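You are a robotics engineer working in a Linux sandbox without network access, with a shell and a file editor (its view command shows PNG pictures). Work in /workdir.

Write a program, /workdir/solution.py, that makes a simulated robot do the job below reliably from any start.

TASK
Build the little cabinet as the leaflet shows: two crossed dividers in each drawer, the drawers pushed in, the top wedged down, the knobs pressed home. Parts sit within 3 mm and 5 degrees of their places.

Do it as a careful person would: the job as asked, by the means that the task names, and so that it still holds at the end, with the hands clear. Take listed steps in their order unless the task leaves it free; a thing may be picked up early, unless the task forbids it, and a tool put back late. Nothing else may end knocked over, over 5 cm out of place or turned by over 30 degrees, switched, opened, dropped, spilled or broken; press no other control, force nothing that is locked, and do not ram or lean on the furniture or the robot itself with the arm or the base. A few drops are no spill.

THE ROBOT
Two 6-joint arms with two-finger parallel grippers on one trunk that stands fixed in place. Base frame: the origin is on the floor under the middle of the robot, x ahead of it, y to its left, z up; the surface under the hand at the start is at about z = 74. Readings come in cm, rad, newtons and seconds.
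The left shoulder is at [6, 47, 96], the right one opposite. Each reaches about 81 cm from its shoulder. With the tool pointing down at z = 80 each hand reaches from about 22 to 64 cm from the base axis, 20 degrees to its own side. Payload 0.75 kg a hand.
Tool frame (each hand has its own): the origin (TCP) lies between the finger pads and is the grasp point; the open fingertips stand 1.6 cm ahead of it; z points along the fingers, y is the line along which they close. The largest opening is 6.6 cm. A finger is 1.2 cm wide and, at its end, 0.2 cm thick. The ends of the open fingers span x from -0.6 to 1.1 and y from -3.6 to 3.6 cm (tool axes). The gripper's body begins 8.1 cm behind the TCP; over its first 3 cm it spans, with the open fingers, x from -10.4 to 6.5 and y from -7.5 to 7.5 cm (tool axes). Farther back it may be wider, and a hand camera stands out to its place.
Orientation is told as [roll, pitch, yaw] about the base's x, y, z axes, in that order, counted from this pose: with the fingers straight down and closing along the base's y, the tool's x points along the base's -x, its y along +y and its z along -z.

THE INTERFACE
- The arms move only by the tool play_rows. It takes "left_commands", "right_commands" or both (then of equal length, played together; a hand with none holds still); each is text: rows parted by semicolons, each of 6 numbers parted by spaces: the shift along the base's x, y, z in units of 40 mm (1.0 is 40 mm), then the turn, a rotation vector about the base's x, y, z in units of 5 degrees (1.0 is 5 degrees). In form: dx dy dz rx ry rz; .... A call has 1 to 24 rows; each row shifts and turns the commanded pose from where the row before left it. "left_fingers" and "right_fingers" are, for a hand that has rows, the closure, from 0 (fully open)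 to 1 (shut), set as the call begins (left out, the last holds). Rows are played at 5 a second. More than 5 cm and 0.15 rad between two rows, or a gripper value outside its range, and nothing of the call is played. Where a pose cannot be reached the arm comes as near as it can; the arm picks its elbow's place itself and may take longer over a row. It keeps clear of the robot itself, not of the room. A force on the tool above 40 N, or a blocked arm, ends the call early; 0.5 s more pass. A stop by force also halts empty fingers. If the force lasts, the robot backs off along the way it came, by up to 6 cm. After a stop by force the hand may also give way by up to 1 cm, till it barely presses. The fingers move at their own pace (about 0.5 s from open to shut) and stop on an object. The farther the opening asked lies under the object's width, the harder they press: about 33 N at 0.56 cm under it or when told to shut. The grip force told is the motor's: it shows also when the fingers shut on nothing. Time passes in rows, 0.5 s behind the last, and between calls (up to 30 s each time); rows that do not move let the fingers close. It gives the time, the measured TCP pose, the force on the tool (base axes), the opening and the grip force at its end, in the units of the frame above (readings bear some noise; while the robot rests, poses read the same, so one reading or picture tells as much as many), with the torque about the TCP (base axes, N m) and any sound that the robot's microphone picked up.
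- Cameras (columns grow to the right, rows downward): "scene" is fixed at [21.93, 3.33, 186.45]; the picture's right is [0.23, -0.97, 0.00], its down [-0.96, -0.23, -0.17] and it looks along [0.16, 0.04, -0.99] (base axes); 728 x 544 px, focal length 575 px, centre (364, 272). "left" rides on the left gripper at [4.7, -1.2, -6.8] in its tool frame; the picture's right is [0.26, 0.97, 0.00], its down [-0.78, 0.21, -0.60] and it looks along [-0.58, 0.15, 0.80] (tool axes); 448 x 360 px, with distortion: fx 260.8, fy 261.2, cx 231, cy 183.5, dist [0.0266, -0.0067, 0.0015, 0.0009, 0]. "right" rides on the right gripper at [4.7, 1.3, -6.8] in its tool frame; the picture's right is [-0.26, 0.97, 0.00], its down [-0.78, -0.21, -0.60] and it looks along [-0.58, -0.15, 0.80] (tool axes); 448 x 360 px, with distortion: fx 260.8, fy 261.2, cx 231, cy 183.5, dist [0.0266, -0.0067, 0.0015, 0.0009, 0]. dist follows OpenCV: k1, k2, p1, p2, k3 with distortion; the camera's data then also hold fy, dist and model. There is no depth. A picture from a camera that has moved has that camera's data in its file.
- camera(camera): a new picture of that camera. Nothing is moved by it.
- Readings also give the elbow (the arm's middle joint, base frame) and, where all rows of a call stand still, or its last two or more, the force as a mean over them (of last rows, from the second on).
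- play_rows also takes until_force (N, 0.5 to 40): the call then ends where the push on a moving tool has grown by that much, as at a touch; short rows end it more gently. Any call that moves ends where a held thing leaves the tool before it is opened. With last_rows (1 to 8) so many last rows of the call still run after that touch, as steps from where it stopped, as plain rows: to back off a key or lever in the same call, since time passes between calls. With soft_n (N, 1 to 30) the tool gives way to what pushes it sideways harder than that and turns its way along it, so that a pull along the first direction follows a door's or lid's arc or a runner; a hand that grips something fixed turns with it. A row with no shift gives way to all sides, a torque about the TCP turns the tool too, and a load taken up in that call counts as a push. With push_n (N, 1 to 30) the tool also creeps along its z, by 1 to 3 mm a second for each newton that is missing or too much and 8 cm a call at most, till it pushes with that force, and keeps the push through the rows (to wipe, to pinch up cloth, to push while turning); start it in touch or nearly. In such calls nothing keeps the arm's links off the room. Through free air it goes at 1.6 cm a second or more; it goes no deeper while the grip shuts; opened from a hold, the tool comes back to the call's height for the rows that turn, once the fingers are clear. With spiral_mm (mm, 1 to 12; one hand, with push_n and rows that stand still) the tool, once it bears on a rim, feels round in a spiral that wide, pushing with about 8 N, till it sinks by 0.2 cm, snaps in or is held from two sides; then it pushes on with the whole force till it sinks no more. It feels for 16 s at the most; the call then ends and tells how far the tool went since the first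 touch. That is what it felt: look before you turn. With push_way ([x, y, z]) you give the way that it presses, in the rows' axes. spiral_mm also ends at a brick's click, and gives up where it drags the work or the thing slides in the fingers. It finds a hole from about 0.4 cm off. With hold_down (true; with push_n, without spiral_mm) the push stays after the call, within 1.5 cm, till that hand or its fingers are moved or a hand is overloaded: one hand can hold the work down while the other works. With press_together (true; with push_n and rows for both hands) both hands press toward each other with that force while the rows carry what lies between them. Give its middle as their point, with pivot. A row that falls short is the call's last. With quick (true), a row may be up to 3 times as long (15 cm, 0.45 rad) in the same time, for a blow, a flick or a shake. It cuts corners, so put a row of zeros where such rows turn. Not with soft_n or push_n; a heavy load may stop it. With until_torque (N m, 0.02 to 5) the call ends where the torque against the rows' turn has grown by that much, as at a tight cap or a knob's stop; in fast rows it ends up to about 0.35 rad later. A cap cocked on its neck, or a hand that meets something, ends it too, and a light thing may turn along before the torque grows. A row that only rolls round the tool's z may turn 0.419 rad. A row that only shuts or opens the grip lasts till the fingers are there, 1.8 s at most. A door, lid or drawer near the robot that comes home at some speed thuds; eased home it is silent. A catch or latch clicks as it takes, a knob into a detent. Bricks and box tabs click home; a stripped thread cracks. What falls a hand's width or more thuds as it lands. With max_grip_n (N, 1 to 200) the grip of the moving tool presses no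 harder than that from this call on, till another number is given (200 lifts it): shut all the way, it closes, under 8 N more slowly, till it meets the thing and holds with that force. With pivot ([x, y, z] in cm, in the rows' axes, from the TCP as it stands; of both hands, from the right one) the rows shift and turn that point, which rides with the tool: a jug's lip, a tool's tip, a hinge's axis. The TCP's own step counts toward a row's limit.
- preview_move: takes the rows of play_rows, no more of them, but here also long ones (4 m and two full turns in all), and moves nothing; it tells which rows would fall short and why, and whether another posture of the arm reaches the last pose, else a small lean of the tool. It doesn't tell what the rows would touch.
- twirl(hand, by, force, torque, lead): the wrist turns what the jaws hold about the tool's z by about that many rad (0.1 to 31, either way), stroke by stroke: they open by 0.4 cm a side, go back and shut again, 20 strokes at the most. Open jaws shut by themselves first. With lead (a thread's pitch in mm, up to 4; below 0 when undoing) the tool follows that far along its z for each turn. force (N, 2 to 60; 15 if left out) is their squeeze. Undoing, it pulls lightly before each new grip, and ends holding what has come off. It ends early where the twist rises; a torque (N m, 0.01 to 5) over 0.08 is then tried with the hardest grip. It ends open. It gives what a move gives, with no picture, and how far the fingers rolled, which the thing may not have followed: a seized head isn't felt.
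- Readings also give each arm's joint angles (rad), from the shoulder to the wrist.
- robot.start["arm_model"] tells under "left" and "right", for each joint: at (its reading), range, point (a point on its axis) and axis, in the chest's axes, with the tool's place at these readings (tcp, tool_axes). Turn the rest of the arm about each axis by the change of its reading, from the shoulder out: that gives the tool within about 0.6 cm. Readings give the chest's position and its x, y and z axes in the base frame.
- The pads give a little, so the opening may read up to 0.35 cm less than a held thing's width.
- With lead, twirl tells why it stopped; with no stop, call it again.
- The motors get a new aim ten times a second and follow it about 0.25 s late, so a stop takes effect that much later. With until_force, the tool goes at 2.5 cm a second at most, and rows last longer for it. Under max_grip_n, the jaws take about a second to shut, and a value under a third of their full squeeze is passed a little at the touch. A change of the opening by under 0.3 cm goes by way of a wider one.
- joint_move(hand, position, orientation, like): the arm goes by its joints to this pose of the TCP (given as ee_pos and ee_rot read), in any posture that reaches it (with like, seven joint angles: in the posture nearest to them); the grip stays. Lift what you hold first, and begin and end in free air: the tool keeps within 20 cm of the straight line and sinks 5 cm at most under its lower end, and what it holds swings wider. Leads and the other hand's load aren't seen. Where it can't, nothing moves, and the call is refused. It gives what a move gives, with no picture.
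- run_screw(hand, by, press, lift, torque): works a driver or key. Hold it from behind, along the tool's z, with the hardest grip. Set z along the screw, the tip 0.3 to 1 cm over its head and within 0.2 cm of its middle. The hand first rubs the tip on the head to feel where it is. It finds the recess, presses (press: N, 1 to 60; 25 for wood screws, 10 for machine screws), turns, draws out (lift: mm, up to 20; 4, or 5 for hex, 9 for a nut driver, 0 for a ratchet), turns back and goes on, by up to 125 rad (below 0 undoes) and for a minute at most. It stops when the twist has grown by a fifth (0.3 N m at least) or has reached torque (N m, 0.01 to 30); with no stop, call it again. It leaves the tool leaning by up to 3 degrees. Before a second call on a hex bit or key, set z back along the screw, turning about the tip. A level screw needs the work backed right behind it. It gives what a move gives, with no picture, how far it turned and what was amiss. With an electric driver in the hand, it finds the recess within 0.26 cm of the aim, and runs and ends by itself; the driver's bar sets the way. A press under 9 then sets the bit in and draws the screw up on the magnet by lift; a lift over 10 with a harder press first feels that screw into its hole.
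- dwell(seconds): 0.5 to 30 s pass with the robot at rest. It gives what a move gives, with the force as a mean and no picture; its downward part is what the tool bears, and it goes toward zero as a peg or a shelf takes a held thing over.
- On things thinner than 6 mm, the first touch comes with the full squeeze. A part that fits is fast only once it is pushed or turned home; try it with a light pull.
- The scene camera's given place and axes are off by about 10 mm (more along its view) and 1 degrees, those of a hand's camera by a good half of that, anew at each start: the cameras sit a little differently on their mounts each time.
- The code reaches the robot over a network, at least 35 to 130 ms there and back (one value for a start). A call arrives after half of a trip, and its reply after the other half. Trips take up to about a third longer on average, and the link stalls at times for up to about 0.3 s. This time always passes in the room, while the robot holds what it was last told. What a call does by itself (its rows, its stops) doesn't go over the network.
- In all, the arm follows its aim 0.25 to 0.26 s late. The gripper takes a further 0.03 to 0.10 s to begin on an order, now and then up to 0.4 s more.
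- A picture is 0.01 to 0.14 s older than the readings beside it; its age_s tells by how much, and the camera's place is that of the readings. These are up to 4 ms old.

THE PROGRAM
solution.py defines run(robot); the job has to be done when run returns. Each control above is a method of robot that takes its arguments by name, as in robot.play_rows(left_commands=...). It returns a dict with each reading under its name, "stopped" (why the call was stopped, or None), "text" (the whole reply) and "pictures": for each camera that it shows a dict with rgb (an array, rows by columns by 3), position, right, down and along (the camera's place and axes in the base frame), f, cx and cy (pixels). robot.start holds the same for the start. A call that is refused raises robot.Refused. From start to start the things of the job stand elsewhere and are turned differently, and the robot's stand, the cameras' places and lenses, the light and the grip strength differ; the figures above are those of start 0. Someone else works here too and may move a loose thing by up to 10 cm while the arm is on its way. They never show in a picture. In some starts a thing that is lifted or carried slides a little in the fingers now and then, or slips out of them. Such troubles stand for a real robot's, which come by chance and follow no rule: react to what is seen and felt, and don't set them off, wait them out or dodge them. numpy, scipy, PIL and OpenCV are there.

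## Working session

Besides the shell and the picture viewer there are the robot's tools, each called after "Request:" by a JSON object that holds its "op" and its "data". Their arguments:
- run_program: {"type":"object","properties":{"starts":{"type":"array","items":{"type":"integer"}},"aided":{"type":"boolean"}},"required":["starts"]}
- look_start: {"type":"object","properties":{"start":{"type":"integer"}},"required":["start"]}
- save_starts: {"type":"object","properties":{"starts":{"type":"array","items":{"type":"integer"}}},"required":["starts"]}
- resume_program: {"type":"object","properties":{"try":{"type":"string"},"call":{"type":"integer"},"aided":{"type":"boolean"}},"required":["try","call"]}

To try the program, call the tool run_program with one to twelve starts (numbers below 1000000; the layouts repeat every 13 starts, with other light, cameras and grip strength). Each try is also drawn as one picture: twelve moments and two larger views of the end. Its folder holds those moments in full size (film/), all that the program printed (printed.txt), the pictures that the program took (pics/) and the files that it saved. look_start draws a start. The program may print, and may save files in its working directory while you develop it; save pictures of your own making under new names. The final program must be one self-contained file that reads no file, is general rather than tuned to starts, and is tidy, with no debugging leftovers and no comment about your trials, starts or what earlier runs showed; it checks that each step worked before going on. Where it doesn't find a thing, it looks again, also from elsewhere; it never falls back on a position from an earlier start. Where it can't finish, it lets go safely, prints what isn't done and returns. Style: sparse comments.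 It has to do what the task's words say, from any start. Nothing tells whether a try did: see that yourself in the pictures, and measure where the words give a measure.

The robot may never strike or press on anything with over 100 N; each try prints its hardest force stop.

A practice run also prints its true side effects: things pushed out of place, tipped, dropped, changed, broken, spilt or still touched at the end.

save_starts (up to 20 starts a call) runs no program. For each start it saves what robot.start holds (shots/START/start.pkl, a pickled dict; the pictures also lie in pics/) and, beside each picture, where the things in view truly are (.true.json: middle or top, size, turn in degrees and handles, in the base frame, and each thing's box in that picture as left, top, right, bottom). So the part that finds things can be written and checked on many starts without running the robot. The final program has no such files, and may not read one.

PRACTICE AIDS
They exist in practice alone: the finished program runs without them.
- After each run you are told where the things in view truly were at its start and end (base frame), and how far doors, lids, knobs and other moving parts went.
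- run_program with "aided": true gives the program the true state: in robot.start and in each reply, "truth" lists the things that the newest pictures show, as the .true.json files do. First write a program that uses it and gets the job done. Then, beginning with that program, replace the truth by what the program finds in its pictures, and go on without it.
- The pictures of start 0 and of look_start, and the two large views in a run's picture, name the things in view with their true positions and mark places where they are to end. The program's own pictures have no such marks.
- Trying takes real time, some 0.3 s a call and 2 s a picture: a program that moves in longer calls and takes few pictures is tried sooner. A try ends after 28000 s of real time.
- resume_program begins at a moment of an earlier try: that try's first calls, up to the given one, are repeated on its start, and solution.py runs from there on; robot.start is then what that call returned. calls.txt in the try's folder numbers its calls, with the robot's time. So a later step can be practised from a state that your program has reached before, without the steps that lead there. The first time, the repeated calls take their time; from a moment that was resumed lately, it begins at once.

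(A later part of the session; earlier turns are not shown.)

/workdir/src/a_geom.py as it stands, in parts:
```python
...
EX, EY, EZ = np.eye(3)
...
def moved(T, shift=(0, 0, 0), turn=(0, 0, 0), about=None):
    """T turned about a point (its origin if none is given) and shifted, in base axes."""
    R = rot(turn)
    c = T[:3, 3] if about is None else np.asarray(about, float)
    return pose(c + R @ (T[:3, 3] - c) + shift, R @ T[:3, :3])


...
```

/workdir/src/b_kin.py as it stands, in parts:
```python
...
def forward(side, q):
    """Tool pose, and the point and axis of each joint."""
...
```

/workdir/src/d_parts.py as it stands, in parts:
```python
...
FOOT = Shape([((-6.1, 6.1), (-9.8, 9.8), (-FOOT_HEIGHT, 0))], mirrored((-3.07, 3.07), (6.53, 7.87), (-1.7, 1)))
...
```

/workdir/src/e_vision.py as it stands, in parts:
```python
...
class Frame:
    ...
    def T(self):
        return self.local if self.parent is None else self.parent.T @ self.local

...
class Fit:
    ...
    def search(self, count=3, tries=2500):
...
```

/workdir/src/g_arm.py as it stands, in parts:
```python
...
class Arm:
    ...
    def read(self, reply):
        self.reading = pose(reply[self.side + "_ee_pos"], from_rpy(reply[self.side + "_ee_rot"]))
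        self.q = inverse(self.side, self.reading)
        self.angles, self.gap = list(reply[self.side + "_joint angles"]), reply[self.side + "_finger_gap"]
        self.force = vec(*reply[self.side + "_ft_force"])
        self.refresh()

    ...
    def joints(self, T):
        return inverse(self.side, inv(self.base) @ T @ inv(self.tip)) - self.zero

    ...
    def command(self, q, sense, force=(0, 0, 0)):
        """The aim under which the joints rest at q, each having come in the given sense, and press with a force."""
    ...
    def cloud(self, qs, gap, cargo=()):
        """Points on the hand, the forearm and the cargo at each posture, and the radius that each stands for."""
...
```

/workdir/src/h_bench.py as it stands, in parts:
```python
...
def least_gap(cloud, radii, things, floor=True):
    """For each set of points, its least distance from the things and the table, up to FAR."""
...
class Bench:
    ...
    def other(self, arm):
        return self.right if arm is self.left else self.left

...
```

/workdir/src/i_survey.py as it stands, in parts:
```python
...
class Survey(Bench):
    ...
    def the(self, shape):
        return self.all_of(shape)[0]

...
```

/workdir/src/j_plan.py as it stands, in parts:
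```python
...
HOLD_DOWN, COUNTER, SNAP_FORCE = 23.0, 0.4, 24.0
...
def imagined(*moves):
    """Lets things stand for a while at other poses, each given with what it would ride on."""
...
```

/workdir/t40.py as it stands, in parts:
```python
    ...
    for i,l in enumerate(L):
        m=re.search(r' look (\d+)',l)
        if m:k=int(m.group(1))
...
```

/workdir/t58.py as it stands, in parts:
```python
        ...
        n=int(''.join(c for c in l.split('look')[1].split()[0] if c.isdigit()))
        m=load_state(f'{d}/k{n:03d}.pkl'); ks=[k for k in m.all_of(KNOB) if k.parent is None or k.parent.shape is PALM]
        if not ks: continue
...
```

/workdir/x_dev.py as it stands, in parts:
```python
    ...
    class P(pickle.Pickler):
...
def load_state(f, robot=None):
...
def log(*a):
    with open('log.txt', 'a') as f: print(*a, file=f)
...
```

```bash
cd /workdir; cat > t81.py <<'E'
exec(open('dev.py').read())
import re
for f in sorted(glob.glob('runs/04[45]*/log.txt')):
    n=None;face=None;lines=open(f).read().splitlines()
    for i,l in enumerate(lines):
        m=re.search(r' look (\d+)',l)
        if m: n=int(m[1])
        if 'FACE knob' in l: face=l
        if 'GRASP' in l: face=None
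        if 'BEAR' in l and face:
            side=l.split()[3]
            nxt=[x for x in lines[i+1:i+4] if 'bear F' in x]
            try: j=load_state(f.replace('log.txt',f'k{n:03d}.pkl'))
            except Exception as e: print(f,'ERR');continue
            a=j.left if side=='left' else j.right; o=j.other(a)
            way=j.the(FOOT).T[:3,0]
            q=a.joints(moved(a.tool.T,1.6*way)); P=forward(side,q)[1]
            cl=least_gap(*a.cloud([q],0),j.fixtures,False)[0]
            qo=o.joints(moved(o.tool.T,-1.5*EZ)); co=o.command(qo,0,-HOLD_DOWN*EZ-COUNTER*5*way); Po=forward(o.side,co)[1]
            with o.imagined(co): g=least_gap(*a.cloud([a.command(q,0,5*way)],0),o.body,False)[0]
            print(f[5:17],n,side[0],'q',np.round(q,2),'wr',np.round(P[3],0),'st %.1f gap %.1f'%(cl,g),'o.q',np.round(qo,1),'owr',np.round(Po[3]),nxt[0].split('moved')[1].split('other')[0] if nxt else '')
E
OMP_NUM_THREADS=1 python3 t81.py
```

```text
044_start103 345 l q [-1.22  0.45  2.18  1.65  0.85  2.24] wr [17. 16. 94.] st 2.3 gap 2.7 o.q [1.  0.7 1.  0.3 0.9 1.8] owr [ 37.  -3. 106.]  [ 0.02  0.01 -0.01] 
044_start103 359 l q [-1.22  0.32  2.19  1.57  0.85  2.38] wr [17. 16. 98.] st 3.0 gap 3.0 o.q [0.9 0.9 0.7 0.5 1.3 0.5] owr [ 42.  -2. 106.]  [ 0.03  0.01 -0.01] 
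044_start31/ 206 l q [-1.29  0.7   1.83  1.4   0.88 -0.84] wr [17.  7. 91.] st 1.9 gap 2.7 o.q [ 0.9  0.8  0.9  0.4  1.1 -1.6] owr [ 41.  -4. 106.]  [ 0.02 -0.    0.01] 
044_start31/ 220 l q [-1.3   0.59  1.95  1.53  0.91 -0.89] wr [16. 10. 93.] st 3.0 gap 2.3 o.q [ 0.9  0.8  0.8  0.4  1.2 -0. ] owr [ 42.  -4. 106.]  [ 0.03  0.02 -0.01] 
044_start31/ 236 l q [-1.27  0.45  1.89  1.32  0.89 -0.62] wr [ 18.   9. 100.] st 3.0 gap 1.2 o.q [0.8 0.7 1.2 0.8 0.8 1.2] owr [ 42.  -9. 103.]  [0.01 0.09 0.05] 
044_start31/ 241 l q [-1.29  0.47  1.92  1.36  0.93  1.67] wr [17.  9. 98.] st 2.8 gap 1.0 o.q [ 0.8  0.7  1.2  0.7  0.8 -2. ] owr [ 41.  -9. 103.]  [ 0.02 -0.03 -0.  ] 
044_start31/ 247 l q [-1.29  0.49  1.87  1.34  0.96 -1.46] wr [17.  8. 99.] st 3.0 gap 0.1 o.q [ 0.9  0.8  0.8  0.4  1.2 -0. ] owr [ 42.  -4. 106.]  [ 0.12 -0.04  0.13] 
044_start31/ 253 l q [-1.29  0.46  1.88  1.34  0.92 -0.65] wr [17.  9. 99.] st 3.0 gap -1.5 o.q [ 0.9  0.8  0.9  0.4  1.1 -2.4] owr [ 41.  -4. 106.]  [ 0.02 -0.02  0.02] 
044_start33/ 202 l q [-1.25  0.75  1.78  1.65  0.94 -0.77] wr [19.  7. 89.] st 1.8 gap 2.9 o.q [0.9 0.8 0.7 0.3 1.4 0.4] owr [ 42.  -3. 109.]  [ 0.01 -0.03 -0.  ] 
044_start33/ 218 l q [-1.25  0.62  1.82  1.6   0.92 -1.45] wr [19.  8. 94.] st 3.0 gap 1.8 o.q [ 0.8  0.7  1.   0.5  1.2 -1.3] owr [ 43.  -8. 107.]  [ 0.01 -0.06  0.  ] 
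044_start33/ 234 l q [-1.25  0.51  1.79  1.41  0.93 -1.99] wr [19.  7. 99.] st 3.0 gap 2.1 o.q [ 0.7  0.7  1.2  0.9  1.1 -1.6] owr [ 45. -12. 104.]  [ 0.   -0.11 -0.05] 
044_start35/ 202 l q [-1.25  0.74  1.83  1.66  0.87  2.3 ] wr [19.  8. 89.] st 1.5 gap 3.0 o.q [ 0.9  0.8  0.8  0.2  1.5 -2.7] owr [ 42.  -4. 108.]  [ 0.04 -0.03  0.02] 
044_start35/ 218 l q [-1.26  0.63  1.83  1.56  0.88  2.44] wr [19.  8. 94.] st 3.0 gap 3.0 o.q [0.8 0.7 1.  0.5 1.3 1.8] owr [ 44.  -8. 106.]  [ 0.05 -0.04  0.03] 
044_start35/ 244 l q [-1.26  0.54  1.75  1.35  0.92  1.87] wr [19.  6. 99.] st 3.0 gap 3.0 o.q [ 0.7  0.7  1.1  0.8  1.2 -1.6] owr [ 46. -12. 104.]  [0.04 0.01 0.  ] 
044_start38/ 215 l q [-1.23  0.46  2.21  1.66  0.91  2.16] wr [17. 17. 93.] st 2.3 gap 1.9 o.q [1.  0.8 0.9 0.3 1.  1.8] owr [ 37.  -0. 106.]  [ 0.02 -0.01 -0.02] 
044_start38/ 230 l q [-1.24  0.33  2.18  1.5   0.9   2.38] wr [17. 16. 98.] st 3.0 gap 0.7 o.q [ 0.9  0.7  1.2  0.7  0.6 -1.7] owr [ 36.  -5. 103.]  [ 0.03 -0.04  0.02] 
044_start39/ 203 l q [-1.22  0.62  1.86  1.48  0.94  2.41] wr [20.  9. 93.] st 3.0 gap 1.7 o.q [0.9 0.9 0.8 0.3 1.1 1.5] owr [ 42.  -3. 105.]  [ 0.02 -0.03 -0.  ] 
044_start39/ 220 l q [-1.22  0.5   1.87  1.4   0.96  2.55] wr [20.  9. 98.] st 3.0 gap 0.5 o.q [ 0.8  0.7  1.2  0.7  0.8 -1.9] owr [ 41.  -7. 103.]  [-0.   -0.04 -0.  ] 
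044_start41/ 238 l q [-1.25  0.78  1.75  1.5   0.96 -0.89] wr [19.  7. 88.] st 0.9 gap 3.0 o.q [ 0.9  0.8  0.9  0.3  1.1 -0.9] owr [ 41.  -5. 106.]  [0.03 0.03 0.05] 
044_start41/ 255 l q [-1.24  0.62  1.8   1.4   0.93  2.39] wr [20.  7. 94.] st 3.0 gap 1.9 o.q [0.9 0.7 1.  0.3 1.  1.5] owr [ 41.  -5. 106.]  [ 0.02  0.   -0.  ] 
044_start41/ 270 l q [-1.24  0.53  1.77  1.31  0.95 -0.59] wr [20.  7. 99.] st 3.0 gap 1.7 o.q [ 0.7  1.   0.7  0.7  1.4 -1.5] owr [ 48.  -7. 103.]  [0.02 0.06 0.08] 
044_start41/ 275 l q [-1.22  0.51  1.77  1.23  0.93  1.85] wr [ 20.   7. 100.] st 3.0 gap 0.8 o.q [0.8 0.6 1.3 0.7 0.7 1.1] owr [ 41. -10. 102.]  [0.05 0.09 0.12] 
044_start42/ 274 l q [-1.24  0.79  1.66  1.44  0.95  2.48] wr [20.  5. 90.] st 1.8 gap 3.0 o.q [0.8 0.8 0.8 0.2 1.4 1.9] owr [ 43.  -4. 107.]  [ 0.06 -0.1   0.04] 
044_start42/ 296 l q [-1.23  0.65  1.73  1.42  0.95  2.55] wr [20.  6. 95.] st 3.0 gap 3.0 o.q [0.8 0.8 1.  0.5 1.2 1.8] owr [ 45.  -9. 104.]  [ 0.22  0.06 -0.01] 
044_start45/ 244 r q [ 1.26  0.91  1.32 -1.16  1.04 -2.48] wr [21.  2. 91.] st 3.0 gap 0.5 o.q [-0.8  0.8  0.8 -0.4  1.6  2.5] owr [ 45.   7. 109.]  [0.64 0.54 1.65] 
044_start47/ 206 l q [-1.33  0.74  1.76  1.55  0.85 -2.37] wr [16.  6. 90.] st 2.1 gap 1.9 o.q [ 0.9  0.7  0.9  0.2  1.4 -0.3] owr [ 40.  -4. 109.]  [ 0.02 -0.01  0.01] 
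044_start47/ 219 l q [-1.35  0.65  1.78  1.51  0.92  2.41] wr [15.  6. 93.] st 2.5 gap 3.0 o.q [ 0.8  0.6  1.2  0.5  1.2 -1.4] owr [ 41.  -9. 107.]  [0.05 0.05 0.02] 
044_start47/ 231 l q [-1.32  0.53  1.77  1.4   0.88 -1.34] wr [16.  6. 99.] st 3.0 gap 2.5 o.q [0.8 0.9 0.8 0.5 1.6 2.2] owr [ 46.  -6. 107.]  [ 0.   -0.07  0.  ] 
045_start103 329 l q [-1.24  0.44  2.21  1.62  0.89 -2.51] wr [16. 16. 94.] st 2.6 gap 2.8 o.q [ 0.9  0.9  0.8  0.8  1.1 -1.3] owr [ 43.  -3. 103.]  [ 0.08  0.02 -0.01] 
045_start103 344 l q [-1.23  0.3   2.23  1.58  0.88  2.33] wr [17. 17. 98.] st 2.9 gap 2.4 o.q [ 0.9  0.9  0.8  0.8  1.1 -1.3] owr [ 43.  -3. 103.]  [ 0.02 -0.01 -0.  ] 
045_start112 207 r q [ 1.24  0.76  1.75 -1.84  0.73  2.36] wr [20. -7. 89.] st 2.0 gap 2.9 o.q [-0.8  0.6  1.2 -0.2  1.2 -0.6] owr [ 39.   9. 109.]  [0.03 0.01 0.03] 
045_start112 224 r q [ 1.28  0.67  1.74 -1.66  0.8  -2.49] wr [19. -6. 93.] st 3.0 gap 3.0 o.q [-0.8  0.5  1.4 -0.5  1.   1.2] owr [ 39.  13. 107.]  [ 0.02 -0.    0.03] 
045_start112 229 r q [ 1.26  0.66  1.74 -1.64  0.73  0.6 ] wr [19. -6. 94.] st 3.0 gap 3.0 o.q [-0.7  0.7  1.1 -0.5  1.4  1.7] owr [ 44.  11. 107.]  [-0.02  0.09  0.03] 
045_start112 244 r q [ 1.27  0.55  1.77 -1.55  0.77 -1.88] wr [19. -6. 98.] st 3.0 gap 3.0 o.q [-0.7  0.5  1.6 -0.9  0.9  1.6] owr [ 41.  18. 104.]  [0.01 0.03 0.  ] 
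045_start40/ 207 l q [-1.33  0.72  1.83  1.61  0.91 -2.47] wr [16.  7. 90.] st 1.9 gap 1.8 o.q [ 0.9  0.7  1.   0.2  1.4 -1.9] owr [ 40.  -4. 109.]  [1.02 1.45 0.36] 
045_start40/ 214 l q [-1.34  0.74  1.78  1.55  0.92 -2.4 ] wr [16.  6. 90.] st 1.8 gap 2.4 o.q [ 0.9  0.7  0.9  0.2  1.4 -0.3] owr [ 40.  -4. 109.]  [1.09 1.42 0.18] 
045_start40/ 220 l q [-1.32  0.73  1.79  1.53  0.91 -2.29] wr [16.  6. 90.] st 1.7 gap 2.0 o.q [ 0.9  0.7  1.   0.2  1.4 -1.1] owr [ 40.  -4. 109.]  [ 1.22  1.41 -0.03] 
045_start40/ 226 l q [-1.33  0.74  1.75  1.48  0.93 -2.26] wr [16.  6. 90.] st 1.9 gap 1.6 o.q [ 0.9  0.7  1.   0.2  1.4 -1.1] owr [ 40.  -4. 109.]  [0.85 1.3  0.31] 
045_start40/ 234 l q [-1.34  0.75  1.72  1.44  0.94 -2.2 ] wr [16.  5. 90.] st 2.3 gap 2.7 o.q [ 0.8  0.6  1.2  0.5  1.2 -1.3] owr [ 42.  -9. 107.]  [0.69 1.53 0.29] 
045_start40/ 241 l q [-1.34  0.74  1.72  1.4   0.94 -2.16] wr [16.  5. 91.] st 2.4 gap 3.0 o.q [0.8 0.9 0.7 0.5 1.6 2.2] owr [ 46.  -7. 107.]  [0.7  1.71 0.11] 
045_start40/ 256 l q [-1.25  0.52  1.91  1.53  0.7   2.58] wr [18.  9. 96.] st 2.9 gap 3.0 o.q [0.8 0.6 1.2 0.5 1.2 0.2] owr [ 42. -10. 106.]  [ 1.12  1.08 -0.36] 
045_start40/ 274 l q [-1.25  0.42  2.15  1.83  0.68 -0.6 ] wr [17. 15. 96.] st 1.4 gap 3.0 o.q [0.8 0.9 0.7 0.5 1.5 0.9] owr [ 45.  -5. 106.]  [-0.9   1.49  0.72] 
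045_start40/ 280 l q [-1.23  0.51  2.05  1.85  0.73 -0.92] wr [18. 13. 94.] st 2.8 gap 3.0 o.q [ 0.8  0.9  0.7  0.5  1.5 -1.5] owr [ 45.  -5. 107.]  [ 0.01 -0.05  0.  ] 
045_start40/ 296 l q [-1.25  0.39  2.05  1.72  0.75  2.36] wr [18. 13. 98.] st 3.0 gap 3.0 o.q [0.8 0.9 0.7 0.5 1.5 2.4] owr [ 45.  -5. 107.]  [ 0.07 -0.   -0.01] 
045_start42/ 211 l q [-1.25  0.75  1.8   1.64  0.94 -2.41] wr [19.  8. 89.] st 1.2 gap 2.9 o.q [0.9 0.8 0.9 0.2 1.4 0.5] owr [ 41.  -4. 108.]  [ 0.03 -0.01  0.14] 
045_start42/ 226 l q [-1.24  0.62  1.86  1.62  0.92  2.39] wr [19.  8. 94.] st 3.0 gap 3.0 o.q [0.8 0.7 1.1 0.5 1.1 1.9] owr [ 42.  -9. 106.]  [0.02 0.02 0.07] 
045_start42/ 244 l q [-1.23  0.5   1.81  1.38  0.91  1.86] wr [20.  8. 99.] st 3.0 gap 3.0 o.q [ 0.7  0.7  1.3  0.8  1.1 -1.5] owr [ 44. -13. 104.]  [0.37 0.12 0.13] 
045_start52/ 213 l q [-1.2   0.53  2.07  1.77  0.83  2.26] wr [19. 14. 93.] st 3.0 gap 2.5 o.q [0.9 0.8 1.  0.2 1.  1.8] owr [ 38.  -3. 106.]  [ 0.05 -0.03 -0.02] 
045_start52/ 229 l q [-1.19  0.4   2.06  1.63  0.81  2.45] wr [19. 14. 98.] st 3.0 gap 1.5 o.q [ 0.9  0.6  1.3  0.6  0.6 -1.8] owr [ 37.  -7. 103.]  [-0.   -0.04 -0.01] 
045_start54/ 230 l q [-1.29  0.83  1.63  1.36  1.03 -2.38] wr [18.  4. 89.] st 1.2 gap 1.2 o.q [0.9 0.9 0.7 0.1 1.4 0.8] owr [ 41.  -2. 108.]  [0.04 0.01 0.13] 
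045_start54/ 246 l q [-1.28  0.68  1.7   1.32  1.    2.43] wr [19.  5. 94.] st 3.0 gap 1.6 o.q [0.8 0.7 1.1 0.4 1.  1.4] owr [ 41.  -7. 106.]  [0.06 0.02 0.14] 
045_start54/ 263 l q [-1.28  0.59  1.68  1.25  1.06  1.76] wr [19.  4. 98.] st 2.6 gap 3.0 o.q [ 0.7  0.9  0.8  0.7  1.4 -1.6] owr [ 49.  -9. 103.]  [ 0.02 -0.    0.01] 
045_start56/ 269 l q [-1.26  0.66  2.04  1.85  0.85 -2.57] wr [17. 13. 89.] st 1.6 gap 3.0 o.q [ 0.9  0.9  0.7  0.4  1.3 -1.1] owr [ 42.  -3. 106.]  [-0.01 -0.04 -0.01] 
045_start56/ 291 l q [-1.25  0.53  2.05  1.76  0.81  2.29] wr [18. 13. 93.] st 3.0 gap 3.0 o.q [0.8 0.8 0.8 0.4 1.3 2. ] owr [ 43.  -4. 106.]  [-0.04 -0.02 -0.09] 
045_start59/ 203 l q [-1.35  0.82  1.6   1.43  1.13 -2.25] wr [16.  2. 89.] st 1.9 gap 1.6 o.q [0.9 0.7 1.  0.3 1.4 1.8] owr [ 41.  -5. 109.]  [0.75 0.46 0.04] 
045_start59/ 218 l q [-1.35  0.73  1.61  1.35  1.13 -1.33] wr [16.  2. 94.] st 2.7 gap 1.6 o.q [ 0.8  0.7  1.1  0.6  1.2 -1.5] owr [ 43.  -9. 107.]  [ 0.06 -0.04 -0.08] 
045_start62/ 235 l q [-1.15  0.79  1.71  1.54  0.95  2.29] wr [24.  7. 89.] st 2.1 gap 2.6 o.q [ 0.9  0.8  0.8  0.1  0.9 -2.7] owr [ 41.  -3. 105.]  [ 0.02  0.02 -0.04] 
045_start62/ 250 l q [-1.16  0.68  1.75  1.49  0.97  1.59] wr [23.  8. 93.] st 3.0 gap 3.0 o.q [ 0.7  0.8  0.9  0.7  0.9 -2. ] owr [ 46.  -9. 103.]  [ 0.01  0.01 -0.04] 
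045_start62/ 267 l q [-1.14  0.55  1.74  1.35  0.95  1.79] wr [24.  8. 99.] st 3.0 gap 0.3 o.q [ 0.8  0.8  0.9  0.7  0.9 -2. ] owr [ 46.  -8. 103.]  [ 0.   -0.01 -0.03] 
```

```bash
cd /workdir; cut -c1-170 runs/044_start45/log.txt | grep -n -B4 -A2 "!! 512\|!! 640\|!! 649\|!! 838" | cut -c1-190; grep -n "BEAR right strength 21" -B4 -A6 runs/044_start45/log.txt | cut -c1-170 | head -40;  grep -n -B3 -A3 "!! 903" runs/045_start56/log.txt | cut -c1-170; sed -n 120,175p x_dev.py
```

```text
309-  787 c506     lag 0.02/3.6 beside [ 0.6 -0.4  0. ] deg [ 0.  -0.   0.2] F [1.4 0.8 2.7] 
310-  791 c510   look 150R 0.2s top 0.72(1.2)
311-  791 c510  ===== wedge1
312-  791 c511   look 151S 0.1s 
313:   !! 512 stopped in row 15 (right hand): the force on the tool passed its limit at 52 N (the readings are from after the stop); the commanded pose is now the measured on
314-  795 c512  RECOVER False a move failed: stopped in row 15 (right hand): the force on the tool passed its limit at 52 N (the readings are from after the stop); the comman
315-  811 c519   look 152S 0.1s drawer 0.46(0.0)
--
388- 1050 c637   look 192R 0.1s panel_ra 0.00(0.0)
389- 1050 c637   look 193R 0.0s wedge 0.72(1.1)
390- 1050 c637  GRASP wedge right cost 1.80 lean 18 short 1.2 tip [-1.5  0.   0.4] z [ 0.31  0.   -0.95] x [ 0.95 -0.    0.31]
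391- 1058 c639   look 194R 0.1s wedge 0.66(0.9)
392:   !! 640 stopped in row 7 (right hand): the force on the tool passed its limit at 48 N (the readings are from after the stop); the commanded pose is now the measured one
393- 1060 c640  RECOVER False a move failed: stopped in row 7 (right hand): the force on the tool passed its limit at 48 N (the readings are from after the stop); the command
394- 1066 c644   look 195S 0.1s drawer 0.43(0.0)
395- 1070 c646   look 196R 0.0s 
396- 1070 c646   look 197R 0.0s 
397- 1070 c646  GRASP wedge right cost 1.77 lean 18 short 1.2 tip [-1.5  0.   0.4] z [ 0.31  0.   -0.95] x [ 0.95 -0.    0.31]
398- 1077 c648   look 198R 0.1s 
399:   !! 649 stopped in row 7 (right hand): the force on the tool passed its limit at 46 N (the readings are from after the stop); the commanded pose is now the measured one
400- 1079 c649  RECOVER True a move failed: stopped in row 7 (right hand): the force on the tool passed its limit at 46 N (the readings are from after the stop); the commande
401- 1085 c653   look 199S 0.1s drawer 0.49(0.0)
--
518- 1468 c835   look 270S 0.9s drawer 0.56(1.0) wedge 0.35(0.1)
519- 1477 c837   look 271R 0.0s 
520- 1477 c837   look 272R 0.0s 
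521- 1477 c837  GRASP knob right cost 2.05 lean 45 short 0.0 tip [-0.96  0.1  -0.38] z [ 0.71  0.18 -0.68] x [ 0.71 -0.18  0.68]
522:   !! 838 stopped in row 4 (right hand): the force on the tool passed its limit at 60 N (the readings are from after the stop); the commanded pose is now the measured one
523- 1482 c838  RECOVER False a move failed: stopped in row 4 (right hand): the force on the tool passed its limit at 60 N (the readings are from after the stop); the command
524- 1498 c845   look 273S 0.1s drawer 0.44(0.3) wedge 0.37(0.1)
459- 1243 c744     lean [0. 0. 0.] sunk 0.15 F [-0.6  2.4 -0.9]
460- 1243 c744     lag 0.14/1.0 beside [ 0.  -3.5  2.4] deg [ 0.  -0.5 -0.5] F [-0.6  2.4 -0.9] 
461- 1243 c744  FACE top left cost 6.06 tip [-3.74  2.99  1.32] z [-0.13 -0.22 -0.97] x [-0.27  0.95 -0.18] strength 34
462- 1248 c746   look 231L 0.2s wedge 0.44(0.5)
463: 1255 c752  BEAR right strength 21.7
464- 1256 c753     bear F [-1.1 -1.3  0. ] moved [ 1.03 -0.66  0.09] other [ 0.1 -0.2 25.1]
465- 1257 c754     bear F [ 0.3  1.9 -0.8] moved [ 1.07 -0.64  0.15] other [-2.4  0.4 21.8]
466- 1258 c755     bear F [-0.2 -2.1  1. ] moved [ 1.02 -0.44  0.13] other [-3.6  0.9 23. ]
467- 1260 c756     lag -0.86/1.0 beside [ 0.  -9.7  4.8] deg [-0.  -0.6 -1.2] F [-1.1 -1.7 -0.2] 
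468- 1264 c760   look 232R 0.3s drawer 0.21(0.2) knob 0.19(0.2)
469- 1264 c760   look 233R 0.7s drawer 0.58(10.4) long_div 0.66(10.2) knob 0.13(10.3)
--
480- 1298 c770  FACE knob right cost 1.67 tip [-2.09  0.   -0.16] z [ 0.87  0.   -0.5 ] x [-0.  1. -0.] strength 22
481- 1322 c776   look 243R 0.6s right_si 0.08(0.1) knob 0.46(1.2)
482- 1322 c776  FACE top left cost 5.22 tip [-4.21  3.46  1.32] z [-0.22 -0.13 -0.97] x [ 0.95 -0.27 -0.18] strength 36
483- 1334 c779   look 244L 0.2s wedge 0.40(0.2)
484: 1350 c790  BEAR right strength 21.4
485- 1352 c791     bear F [ -8.4 -11.4   1.2] moved [0.64 0.54 1.65] other [ 0.6  0.4 24.4]
486- 1353 c792     bear F [ -9.3 -11.5  -2.2] moved [-1.27  2.44  2.61] other [ 0.1 -2.1 24. ]
487- 1356 c794  RECOVER True the knob does not snap home [0.0, 0.0]
488- 1379 c801   look 245S 0.1s top 0.31(0.0) foot 0.35(0.0) left_sid 0.20(0.0) right_si 0.16(0.0) wedge 0.36(0.0)
489- 1384 c804   look 246S 0.2s top 0.32(0.0) foot 0.35(0.0) left_sid 0.21(0.0) right_si 0.16(0.0) wedge 0.36(0.0)
490- 1393 c807   look 247L 0.3s drawer 0.22(0.0) drawer 0.19(0.0) drawer 0.35(0.0) foot 0.22(0.0) left_sid 0.19(0.0) right_si 0.10(0.0) long_div 0.22(0.0) short_di 0.02(0
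617- 1712 c894  SHOVE knob [ 44.98 -34.81  75.5 ]
618- 1732 c900  RECOVER True no grip brings the knob to its place [0.02, 0.0]
619- 1736 c902   look 310S 0.1s drawer 0.34(0.0)
620:   !! 903 stopped in row 11 (left hand): the force on the tool passed its limit at 40 N (the readings are from after the stop); the commanded pose is now the measured
621- 1739 c903  RECOVER False a move failed: stopped in row 11 (left hand): the force on the tool passed its limit at 40 N (the readings are from after the stop); the com
622- 1743 c907   look 311S 0.2s drawer 0.36(0.0)
623-   !! 908 stopped in row 11 (left hand): the force on the tool passed its limit at 40 N (the readings are from after the stop); the commanded pose is now the measured
        p = super().lean(arm, seat, beside)
        if beside[1] > 0.8: self.front = p
        self.say('   lean', np.round(10 * beside, 1), 'sunk %.2f' % ((p - self.front) @ seat.way), 'F', self.force(arm)); self.lag(arm, seat)
        return p
    bearing = None
    def bear(self, arm, thing, way, *a):
        self.bearing = apply(arm.tool.T, FINGER_TIP); self.say('BEAR', arm.side, 'strength %.1f' % arm.strength(arm.q, way))
        try: return super().bear(arm, thing, way, *a)
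        finally: self.bearing = None
    def play(self, aims, gap=None):
        super().play(aims, gap); arm = next(iter(aims))
        if self.bearing is not None:
            self.say('   bear F', self.force(arm), 'moved', apply(arm.tool.T, FINGER_TIP) - self.bearing, 'other', self.force(self.other(arm)))
            if self.truth and self.spy:
                self.view(arm); self.say('      ', [(t['name'][-4:], t['centre']) for t in self.truth if t['name'] in ('drawer knob', 'cabinet foot', 'tusk wedge') and norm(vec(*t['centre'][:2]) - self.the(FOOT).place[:2]) < 12])
    spy = False
    def find_in_hand(self, arm):
        r = super().find_in_hand(arm)
        D = arm.held.local @ arm.plan.grip.T @ pose(FINGER_TIP)
        self.say('   in hand%s mm' % (' SLID' if r > 0.35 else ''), 10 * (D[:3, 3] - FINGER_TIP), 'deg', rotvec(D[:3, :3]) / DEG, 'gap', arm.gap, arm.held.name, self.versus(arm.held, None))
        return r
    def choose_site(self):
        t = time.process_time(); T = super().choose_site(); self.say('SITE', T[:2, 3], round(yaw_of(T) / DEG), '%.0fs' % (time.process_time() - t)); return T
    def release(self, arm, *a):
        if not self.holds(arm): self.say('SLIPPED OUT', arm.held.name, arm.gap)
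        super().release(arm, *a)
    drops = (); dropping = False
    def run_along(self, arm, path, gap=None):
        if not (self.dropping and arm.held and arm.held.name.split()[-1] in self.drops): return super().run_along(arm, path, gap)
        self.dropping = False; rng = np.random.default_rng(self.calls + 7 * (start_number() or 0))
        qs = [a + (b - a) * share for a, b in zip(path, path[1:]) for share in eased(2 + int(1.3 * rows_between(a, b)))]
        k = int(rng.uniform(0, self.late) * len(qs)); self.say('FORCED DROP', arm.held.name, k, len(qs))
        if k: self.follow(arm, qs[:k])
        self.follow(arm, (qs[k:] + qs[-1:] * 3)[:3], arm.gap + 1.0); self.rest(arm, 0, 2)
        raise Trouble('forced drop')
    late = 0.6
    def find_fallen(self, thing, point):
        t = time.process_time()
        try: r = super().find_fallen(thing, point)
        finally: self.dbg = (thing, *LASTFALL); save_state(self, f'f{self.n:03d}.pkl', self.robot); self.dbg = None
        self.say('FOUND FALLEN', 'in seat' if r else '', thing.name, middle_of(thing), 'up', thing.T[2, :3], 'from', point, '%.0fs' % (time.process_time() - t), self.versus(thing, None))
        return r
    def make_handy(self, thing, placings):
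        t = time.process_time(); self.say('HANDY', thing.name, middle_of(thing), thing.T[2, :3]); r = super().make_handy(thing, placings); self.say('HANDY done', r); return r
    def shove(self, thing):
        self.say('SHOVE', thing.name, middle_of(thing)); super().shove(thing)
    def recover(self, afresh):
        self.say('RECOVER', afresh, self.why, [a.gap for a in self.arms]); print('(%s)' % self.why, end=' ')
        self.nrec += 1
        if self.nrec > self.maxrec: raise RuntimeError('too many')
        super().recover(afresh)
    nrec = 0; maxrec = 12
    @property
    def why(self): return _why[0]
    def step(self, name, f, *a):
        t = self.t; self.say('=====', name); self.nrec = max(0, self.nrec - 2); self.dropping = True
```

```bash
cd /workdir; cat src/j_plan.py
```

```text
STAND_OFF, LIFT, HOVER, RACK_DEPTH, SLOT_DEPTH = 5.0, 2.6, 2.5, 1.5, 1.0
AWKWARD, HANDY = 4.0, vec(35, 0)
HOLD_DOWN, COUNTER, SNAP_FORCE = 23.0, 0.4, 24.0
HALF_TURN = flat(0, 0, 0, math.pi)
# A hand cannot roll a wedge by a quarter turn so near the table; it sets it on an edge, and it falls the rest of the way.
ON_EDGE = [resting(WEDGE, EX * sign * (turn + 0.45)) for turn in (0, QUARTER) for sign in (1, -1)]
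TIP_CORNERS = FINGER_TIP + box_corners((-0.49, 0.49), (-0.18, 0.18), (0,))


class Grip:
    """A way to hold a part: the tool's pose in the part's axes, the width held, and what speaks against it."""

    def __init__(self, tip, across, ahead, width, spare, cost):
        R = np.column_stack([np.cross(across, ahead), across, ahead])
        self.T, self.width, self.cost = pose(tip - R @ FINGER_TIP, R), width, cost
        self.opening, self.parting = min(width + spare, OPEN), width + min(spare, 1.0)


def fan(middles, across, width, leans, beyond=1.0, spare=1.6, cost=0.0, down=-EZ, best=0):
    """Grips whose tips reach beyond each middle, leant about the line of closing by so many degrees."""
    return [Grip(middle + beyond * ahead, flip * across, ahead, width, spare, cost + ((lean - best) / 70) ** 2)
            for lean in (range(-leans, leans + 1, 10) if isinstance(leans, int) else leans)
            for ahead in [rot(across * lean * DEG) @ down] for middle in middles for flip in (1, -1)]


def low_fan(point, across, width, leans, cost=0.0, best=0, spare=1.6, down=-EZ):
    """Grips on a low part, with the lowest corner of the tips as low as the point."""
    return [grip for lean in leans for grip in fan([point - down * 0.49 * abs(math.sin(lean * DEG))], across, width,
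                                                   [lean], 0, spare, cost, down, best)]


def divider_grips(y, half):
    """Across its thickness from above and, for when it has fallen, from other sides and across its height."""
    return (fan([(0, -y, 2.4), (0, y, 2.4)], EX, 0.6, 50) + fan([(0, -y, 0.6), (0, y, 0.6)], EX, 0.6, 50, cost=1, down=EZ)
            + [grip for end in (-1, 1) for grip in fan([(0, end * (half - 0.5), 1.5)], EX, 0.6, 40, cost=1, down=-end * EY)
               + low_fan(vec(-0.14, end * y, 1.5), EZ, 3.0, range(-55, 56, 11), 1, spare=1.2, down=-EX)])


def pushes(point, way):
    """Poses of the shut fingers whose foremost edge bears on a point along the way."""
    basis = rot(np.cross(-EZ, way) * QUARTER) if abs(way[2]) < 0.5 else np.eye(3)
    for heading, lean, roll in itertools.product(range(0, 360, 30), (15, 30, 45, 60), range(0, 360, 45)):
        R = basis @ tool_axes(heading * DEG, lean * DEG, roll * DEG)
        corners = TIP_CORNERS @ R.T
        foremost = corners[corners @ way > (corners @ way).max() - 0.03].mean(0)
        if R[2, 2] < -0.49:
            yield Grip(point - foremost + R @ FINGER_TIP, R[:, 1], R[:, 2], 0, 0, (lean / 50) ** 2)


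class Kind:
    """How parts of one shape are handled: their mass, their grips, the turns that leave them alike, grips that serve
    only to move them about the table, and angles by which the closing fingers can turn them into line."""

    def __init__(self, mass, grips, likes=(HALF_TURN,), table_grips=(), skews=()):
        self.mass, self.grips, self.table_grips = mass, grips, list(table_grips)
        self.likes = np.array([np.eye(4), *likes, *[flat(0, 0, 0, skew * DEG) for skew in skews]])
        self.like_costs = vec(0, *[0] * len(likes), *[3 + abs(skew) / 10 for skew in skews])


SIDE_GRIPS = (fan([(0, 0, 14.9)], EX, 4.0, 70) + fan([(0, 0, 12.9)], EY, 1.2, 70, cost=3)
              + fan([(0, 0, 13.9)], EX, 4.0, (-90, -70, -60, -50, 50, 60, 70, 90), 0, cost=4))
LEANS = range(-45, 46, 9)
KINDS = {
    FOOT: Kind(0.31, fan([(0, y, -0.5) for y in (-8.83, 8.83)], EY, 1.93, 40, 0.8, 0.65)),
    SIDES[1]: Kind(0.11, SIDE_GRIPS, ()),
    SIDES[-1]: Kind(0.11, SIDE_GRIPS, ()),
    BACK: Kind(0.065, [grip for y in (0, -1.5, 1.5, -3, 3) for grip in fan([(0, y, 12.1)], EX, 0.6, 70, cost=0.1 * y * y)],
               [moved(np.eye(4), turn=math.pi * axis, about=BACK.middle) for axis in (EX, EY, EZ)]),
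    TOP: Kind(0.19, fan([(0, 0, 3.3)], EX, 1.6, 50, 1.2)),
    DRAWER: Kind(0.17, fan([(-4.05, y, 2.6) for y in (-1.9, 1.9)], EX, 1.6, 50), (),
                 fan([(4.4, y, 2.6) for y in (-1.9, 1.9)], EX, 0.9, 30, cost=0.5)),
    LONG_DIVIDER: Kind(0.012, divider_grips(1.5, LONG_DIVIDER.high[1])),
    SHORT_DIVIDER: Kind(0.008, divider_grips(1.8, SHORT_DIVIDER.high[1])),
    WEDGE: Kind(0.005, low_fan(vec(-1.5, 0, 0.25), EY, 1.2, LEANS[:6], best=-25)
                + low_fan(vec(-1.5, 0, 0.25), EY, 1.2, LEANS[6:], 1), (),
                [grip for x in (0, -1.5, 1.4)
                 for grip in low_fan(vec(x, 0, 0.25), EY, 1.2, range(-45, 46, 5), 0.2 + abs(x) / 4, spare=2.8)]
                + low_fan(0.25 * EZ, EY, 1.2, LEANS)
                + [grip for lean in range(-180, 180, 12)
                   for grip in fan([(0.3 if abs(lean) > 100 else 0.5) * EZ], EX, 4.6, [lean], 0, cost=7, best=lean)],
                (-35, -25, -15, 15, 25, 35)),
    KNOB: Kind(0.005, [grip for roll in range(-90, 91, 15) for grip in fan(
        [(-1.35, 0, 0)], rot(EX * roll * DEG) @ EY, 2.2, (15, 25, 35, 45, 55), 0.55, down=EX, best=25)],
        [pose(R=rot(EX * roll * DEG)) for roll in range(15, 360, 15)],
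        fan([(-1.35, 0, 0)], EY, 2.2, range(65, 136, 14), 0.5, down=EX, best=90)),
}


class Seat(Frame):
    """Where a part belongs. In its own axes: its leading points, its way in, the heights at which it best enters and
    rides on, and how far short of home it may be let go."""

    def __init__(self, local, parent=None, depth=0.0, leads=((0, 0, 0),), way=-EZ, heights=(0, 0), shorts=(0.0,),
                 wobble=0.012, tight=False):
        super().__init__(local, parent)
        self.wobble, self.drifts = wobble, []
        self.depth, self.shorts, self.own_way, self.tight = depth, shorts, way, tight
        self.entry, self.ride = np.outer(heights, EZ)
        self.leads = np.array(leads, float)
        self.lead = self.leads.mean(0)

    @property
    def way(self):
        return self.T[:3, :3] @ self.own_way

    @property
    def level(self):
        return self.way[2] > -0.5

    def bears(self, short):
        """Whether a thing so far from home may be let go, to be pushed on by the fingers."""
        return self.level and not self.tight and short < max(self.shorts) + 0.1

    def has(self, thing):
        """Whether the thing has been let go in this seat, though it may not be home."""
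        return thing.parent is self.parent and thing.seat is not None and norm(thing.seat.place - self.place) < 0.1

    def shortfall(self, thing):
        return (self.place - thing.place) @ self.way

    def short_by(self, distance, beside=0):
        return self.T @ pose(beside - distance * self.own_way)


class Plan:
    def __init__(self, cost, arm, grip, like=None, short=0.0):
        self.cost, self.arm, self.grip, self.like, self.short = cost, arm, grip, like, short
        self.interim = None


# By hand, grip and shortfall: a lower bound of the cost, and a function that tells the rest.
Placings = collections.namedtuple("Placings", "grips shorts bounds surcharge")


def cheapest(bounds, surcharge, tries=2000):
    """The index of the least cost, and that cost, given lower bounds and a function that tells the rest."""
    best, least = None, math.inf
    for index in zip(*np.unravel_index(np.argsort(bounds, axis=None)[:tries], bounds.shape)):
        if bounds[index] >= least:
            break
        cost = bounds[index] + surcharge(*index)
        if cost < least:
            best, least = index, float(cost)
    return best, least


@contextlib.contextmanager
def imagined(*moves):
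    """Lets things stand for a while at other poses, each given with what it would ride on."""
    before = [(thing, thing.local, thing.parent) for thing, _, _ in moves]
    for thing, T, parent in moves:
        thing.put(T, parent)
    try:
        yield
    finally:
        for thing, local, parent in before:
            thing.local, thing.parent = local, parent


class Planner(Survey):
    """Chooses the hand and the grip with which a part can be both taken and placed."""

    def room(self, arm, qs, gap, skip=(), alone=True):
        """The cost of how near the hand comes to things; infinite if it would touch."""
        least = self.clearance(arm, qs, gap, skip=skip, alone=alone).min()
        return math.inf if least < 0.12 else 2 * math.exp(-least / 0.25)

    def room_at(self, arm, thing, T, qs, gap, alone=True):
        """The same, with the thing standing at another pose."""
        with imagined((thing, T, None)):
            return self.room(arm, qs, gap, alone=alone)

    def placings(self, thing, seat, only=None):
        """The ways to bring a thing to its seat: by either hand, or by one only while the other stays where it is."""
        kind = KINDS[thing.shape]
        grips = kind.grips + kind.table_grips * (seat.parent is None)
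        tools = np.array([grip.T for grip in grips])[:, None]
        ends, hover = np.array([seat.short_by(short) for short in seat.shorts]) @ tools, seat.short_by(seat.depth + HOVER) @ tools
        qs, strains = zip(*[arm.reach(ends, backed(ends, 4), hover) for arm in self.arms])
        bounds = (np.array(strains) + [[grip.cost] for grip in grips] + 0.5 * np.array(seat.shorts)
                  + np.maximum(0, -ends[..., 2, 0]) + np.where(hover[..., 2, 2] > -0.15, math.inf, 0))
        bounds[[only not in (None, arm) for arm in self.arms]] = math.inf

        @functools.cache
        def surcharge(a, g, s):
            arm, run = self.arms[a], qs[a][g, s]
            cost = self.room_at(arm, thing, seat.short_by(seat.shorts[s], seat.entry), run[:2], grips[g].parting, not only)
            if cost < math.inf:
                cost += self.room(arm, run[2:], grips[g].width, [thing])
            return cost + (0.15 * max(0, SNAP_FORCE - arm.strength(run[0], seat.way)) if seat.tight else 0)
        return Placings(grips, seat.shorts, bounds, surcharge)

    def plan(self, thing, placings, start=None):
        """The best of the placings for which the thing can also be taken from its start; None if there is none."""
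        (grips, shorts, put_bounds, put_surcharge), kind = placings, KINDS[thing.shape]
        start = thing.T if start is None else start
        tools = start @ kind.likes @ np.array([grip.T for grip in grips])[:, None]
        qs, strains = map(np.array, zip(*[arm.reach(tools, backed(tools, STAND_OFF), pose(LIFT * EZ) @ tools)
                                          for arm in self.arms]))
        bounds = (strains + kind.like_costs + 0.03 * np.abs(qs[..., 0, 5])
                  + np.where(tools[..., 2, 2] > -0.15, math.inf, 0.3 * (1 + tools[..., 2, 2])))

        @functools.cache
        def take_surcharge(a, g, k):
            return self.room_at(self.arms[a], thing, start, qs[a, g, k, :2], grips[g].opening)

        def surcharge(a, g, s, k):
            cost = put_surcharge(a, g, s)
            return cost + take_surcharge(a, g, k) if cost < math.inf else cost
        index, cost = cheapest(put_bounds[..., None] + bounds[:, :, None], surcharge)
        return index and Plan(cost, self.arms[index[0]], grips[index[1]], kind.likes[index[3]], shorts[index[2]])

    def plan_push(self, thing, seat, points, arms, force, crowding=None):
        """The hand and its pose for pushing the thing home at one of the points, with a force; None if there is none.
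        If the other hand is to stay at work, `crowding` tells what a posture costs on that account."""
        grips, alone = [grip for point in points for grip in pushes(point, seat.own_way)], crowding is None
        tools = np.array([grip.T for grip in grips])
        qs, strains = map(np.array, zip(*[arm.reach(seat.short_by(0.5) @ tools, thing.T @ pose(-1.5 * seat.own_way) @ tools,
                                                    seat.short_by(-0.3) @ tools) for arm in arms]))

        def surcharge(a, g):
            arm, run = arms[a], qs[a, g]
            cost = self.room(arm, run[1:2], 0, alone=alone)
            if cost < math.inf:
                cost += self.room_at(arm, thing, seat.T, run[:1], 0) + self.room(arm, run[2:], 0, [thing], alone)
                cost += 0 if alone else crowding(run[2])
            return cost + 0.01 * rows_between(arm.q, run[1]) + 0.3 * max(0, norm(force) - arm.strength(run[2], unit(force)))
        index, cost = cheapest(strains + [grip.cost for grip in grips], surcharge, 500)
        return index and Plan(cost, arms[index[0]], grips[index[1]])

    def gaps_at(self, shape, poses, things):
        """The least distance of a shape from the things, at each pose."""
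        points = shape.skin(1.2)
        cloud = np.array([apply(T, points) for T in poses])
        return least_gap(cloud, np.zeros(len(points)), things, False)

    def on_the_table(self, shape, T):
        return value_at(self.table, apply(T, shape.middle + 1.1 * (shape.corners - shape.middle))).all()

    def free_places(self, thing, near, avoid, count=1500):
        """Poses on the table, about a point and the nearest first, at which the thing would have room, and how much."""
        small = thing.shape in RESTS
        rests = RESTS[thing.shape][:1 + toppled(thing)] if small else [resting(thing.shape, levelling(thing.T))]
        if thing.shape is WEDGE and toppled(thing):
            rests = ON_EDGE
        offsets = self.rng.normal(size=(count, 2)) * self.rng.uniform(2, 24, (count, 1))
        sway = math.pi if small or rests[0][2, 2] < 0.9 else 0.6
        poses = [flat(*(near + offset), 0, yaw_of(thing.T) + self.rng.uniform(-sway, sway)) @ self.rng.choice(rests)
                 for offset in offsets[np.argsort(np.linalg.norm(offsets, axis=1))]]
        gaps, margins = (self.gaps_at(thing.shape, poses, things) for things in (self.obstacles([thing]), avoid))
        return [(T, gap) for T, gap, margin in zip(poses, gaps, margins)
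                if gap > 1.5 and margin > 0.5 and self.on_the_table(thing.shape, T)]

    def cost_of(self, thing, placings):
        plan = self.plan(thing, placings)
        return plan.cost if plan else math.inf

    def plan_move(self, thing, near, onward, avoid):
        """A free place about a point and the plan that puts the thing there; `onward` tells the cost of going on from it."""
        grips = KINDS[thing.shape].grips + KINDS[thing.shape].table_grips
        easiest = self.plan(thing, Placings(grips, (0.0,), np.tile([[grip.cost] for grip in grips], (2, 1, 1)), lambda *_: 0.0))
        found, places = [], self.free_places(thing, near, avoid) if easiest else []
        stride = 1 + len(places) // 150
        for k, (T, gap) in enumerate(place for first in range(4) for place in places[first:][::stride]):
            if len(found) == 5 or (found and k > 150):
                break
            plan = self.plan(thing, self.placings(thing, Seat(T)))
            if plan and plan.cost < easiest.cost + 2 + 0.04 * k:
                with imagined((thing, laid_flat(WEDGE, T) if thing.shape is WEDGE else T, None)):
                    cost = onward()
                if cost < math.inf:
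                    found.append((cost + plan.cost - 0.6 * gap, Seat(T), plan))
        return min(found, key=lambda entry: entry[0])[1:] if found else None

    def plan_stopover(self, divider):
        """A seat in the rack for a fallen divider, upright or else on end, with its cost and its plan; None if there is none."""
        rack, half, found = self.the(DIVIDER_RACK), divider.shape.high[1], []
        taken = [thing.local[0, 3] for thing in self.things if thing.parent is rack and thing is not divider]
        for slot, shape in SLOTS:
            if shape is divider.shape and all(abs(x - slot[0, 3]) > 1 for x in taken):
                upright = Seat(slot, rack, RACK_DEPTH, (half * EY, -half * EY))
                on_end = [Seat(slot @ turn @ pose((0, 1.5, half), rot(EX * QUARTER)), rack, SLOT_DEPTH,
                               [(0, -half, 0), (0, -half, 3)], -EY, wobble=0.07) for turn in (np.eye(4), HALF_TURN)]
                for seat in [upright] + on_end:
                    plan = self.plan(divider, self.placings(divider, seat))
                    if plan:
                        with imagined((divider, seat.T, rack)):
                            onward = 0 if seat is upright else 5 + self.cost_of(divider, self.placings(divider, upright))
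                        if onward < math.inf:
                            found.append((plan.cost + onward, seat, plan))
        return min(found, key=lambda entry: entry[0]) if found else None

    def plan_shove(self, thing):
        """A hand, and where its shut fingers begin and end a sweep that takes the thing to a handier place; or None."""
        corners, middle, sweeps = apply(thing.T, thing.shape.corners), middle_of(thing), []
        lowered = laid_flat(thing.shape, thing.T)
        for heading, length in itertools.product(range(0, 360, 20), (3, 6, 10)):
            way = rot(EZ * heading * DEG) @ EX
            poses = [moved(thing.T, share * length * way) for share in np.linspace(0, 1, 5)] + [moved(lowered, length * way)]
            gaps, behind = self.gaps_at(thing.shape, poses, self.obstacles([thing])), ((middle - corners) @ way).max()
            reach = min(abs(norm((middle + length * way - shoulder)[:2]) - 42) for shoulder in SHOULDER.values())
            grazing = max(0, min(gaps[0], 0) - gaps[:-1].min())
            if grazing < 0.8 and self.on_the_table(thing.shape, poses[-1]):
                sweeps.append((0.3 * reach - gaps[-1] + 5 * grazing + 0.2 * behind + self.rng.uniform(0, 0.5),
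                               pose(-(behind + 1.5) * way), pose((length - behind) * way)))
        headings = [math.atan2(*(middle - shoulder)[1::-1]) for shoulder in SHOULDER.values()]
        turns = [tool_axes(self.rng.normal(heading, 0.7), *self.rng.uniform(0, (0.9, 2 * math.pi))) for heading in headings * 400]
        tools = np.array([pose(vec(*middle[:2], corners[:, 2].min() + 0.3 - (TIP_CORNERS @ R[2]).min())
                               - R @ FINGER_TIP * (1, 1, 0), R) for R in turns])
        if not sweeps:
            return None
        costs, starts, ends = (np.array(column)[:, None] for column in zip(*sweeps))
        starts, ends = starts @ tools, ends @ tools
        qs, strains = map(np.array, zip(*[arm.reach(pose(LIFT * EZ) @ starts, starts, ends) for arm in self.arms]))

        def surcharge(a, s, g):
            arm, run = self.arms[a], qs[a, s, g]
            return self.room(arm, run[:2], 0) + self.room(arm, np.linspace(run[1], run[2], 5), 0, [thing])
        index, _ = cheapest(strains + costs + tools[:, 2, 2], surcharge)
        return index and (self.arms[index[0]], starts[index[1:]], ends[index[1:]])

    def plan_handover(self, thing, placings):
        """A pose in the air at which the thing can change hands, the giver's plan and the taker's."""
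        found = []
        for x, y, yaw in itertools.product((28, 33), (-5, 0, 5), (-20, 0, 20)):
            T = flat(x, y, TABLE + 12, yaw * DEG)
            taking = self.gaps_at(thing.shape, [T], self.obstacles([thing]))[0] > 2.5 and self.plan(thing, placings, T)
            if taking:
                with taking.arm.imagined(taking.arm.joints(T @ taking.like @ taking.grip.T)):
                    giving = self.plan(thing, self.placings(thing, Seat(T), self.other(taking.arm)))
                if giving:
                    found.append((giving.cost + taking.cost, T, giving, taking))
        return min(found, key=lambda entry: entry[0])[1:] if found else None
```

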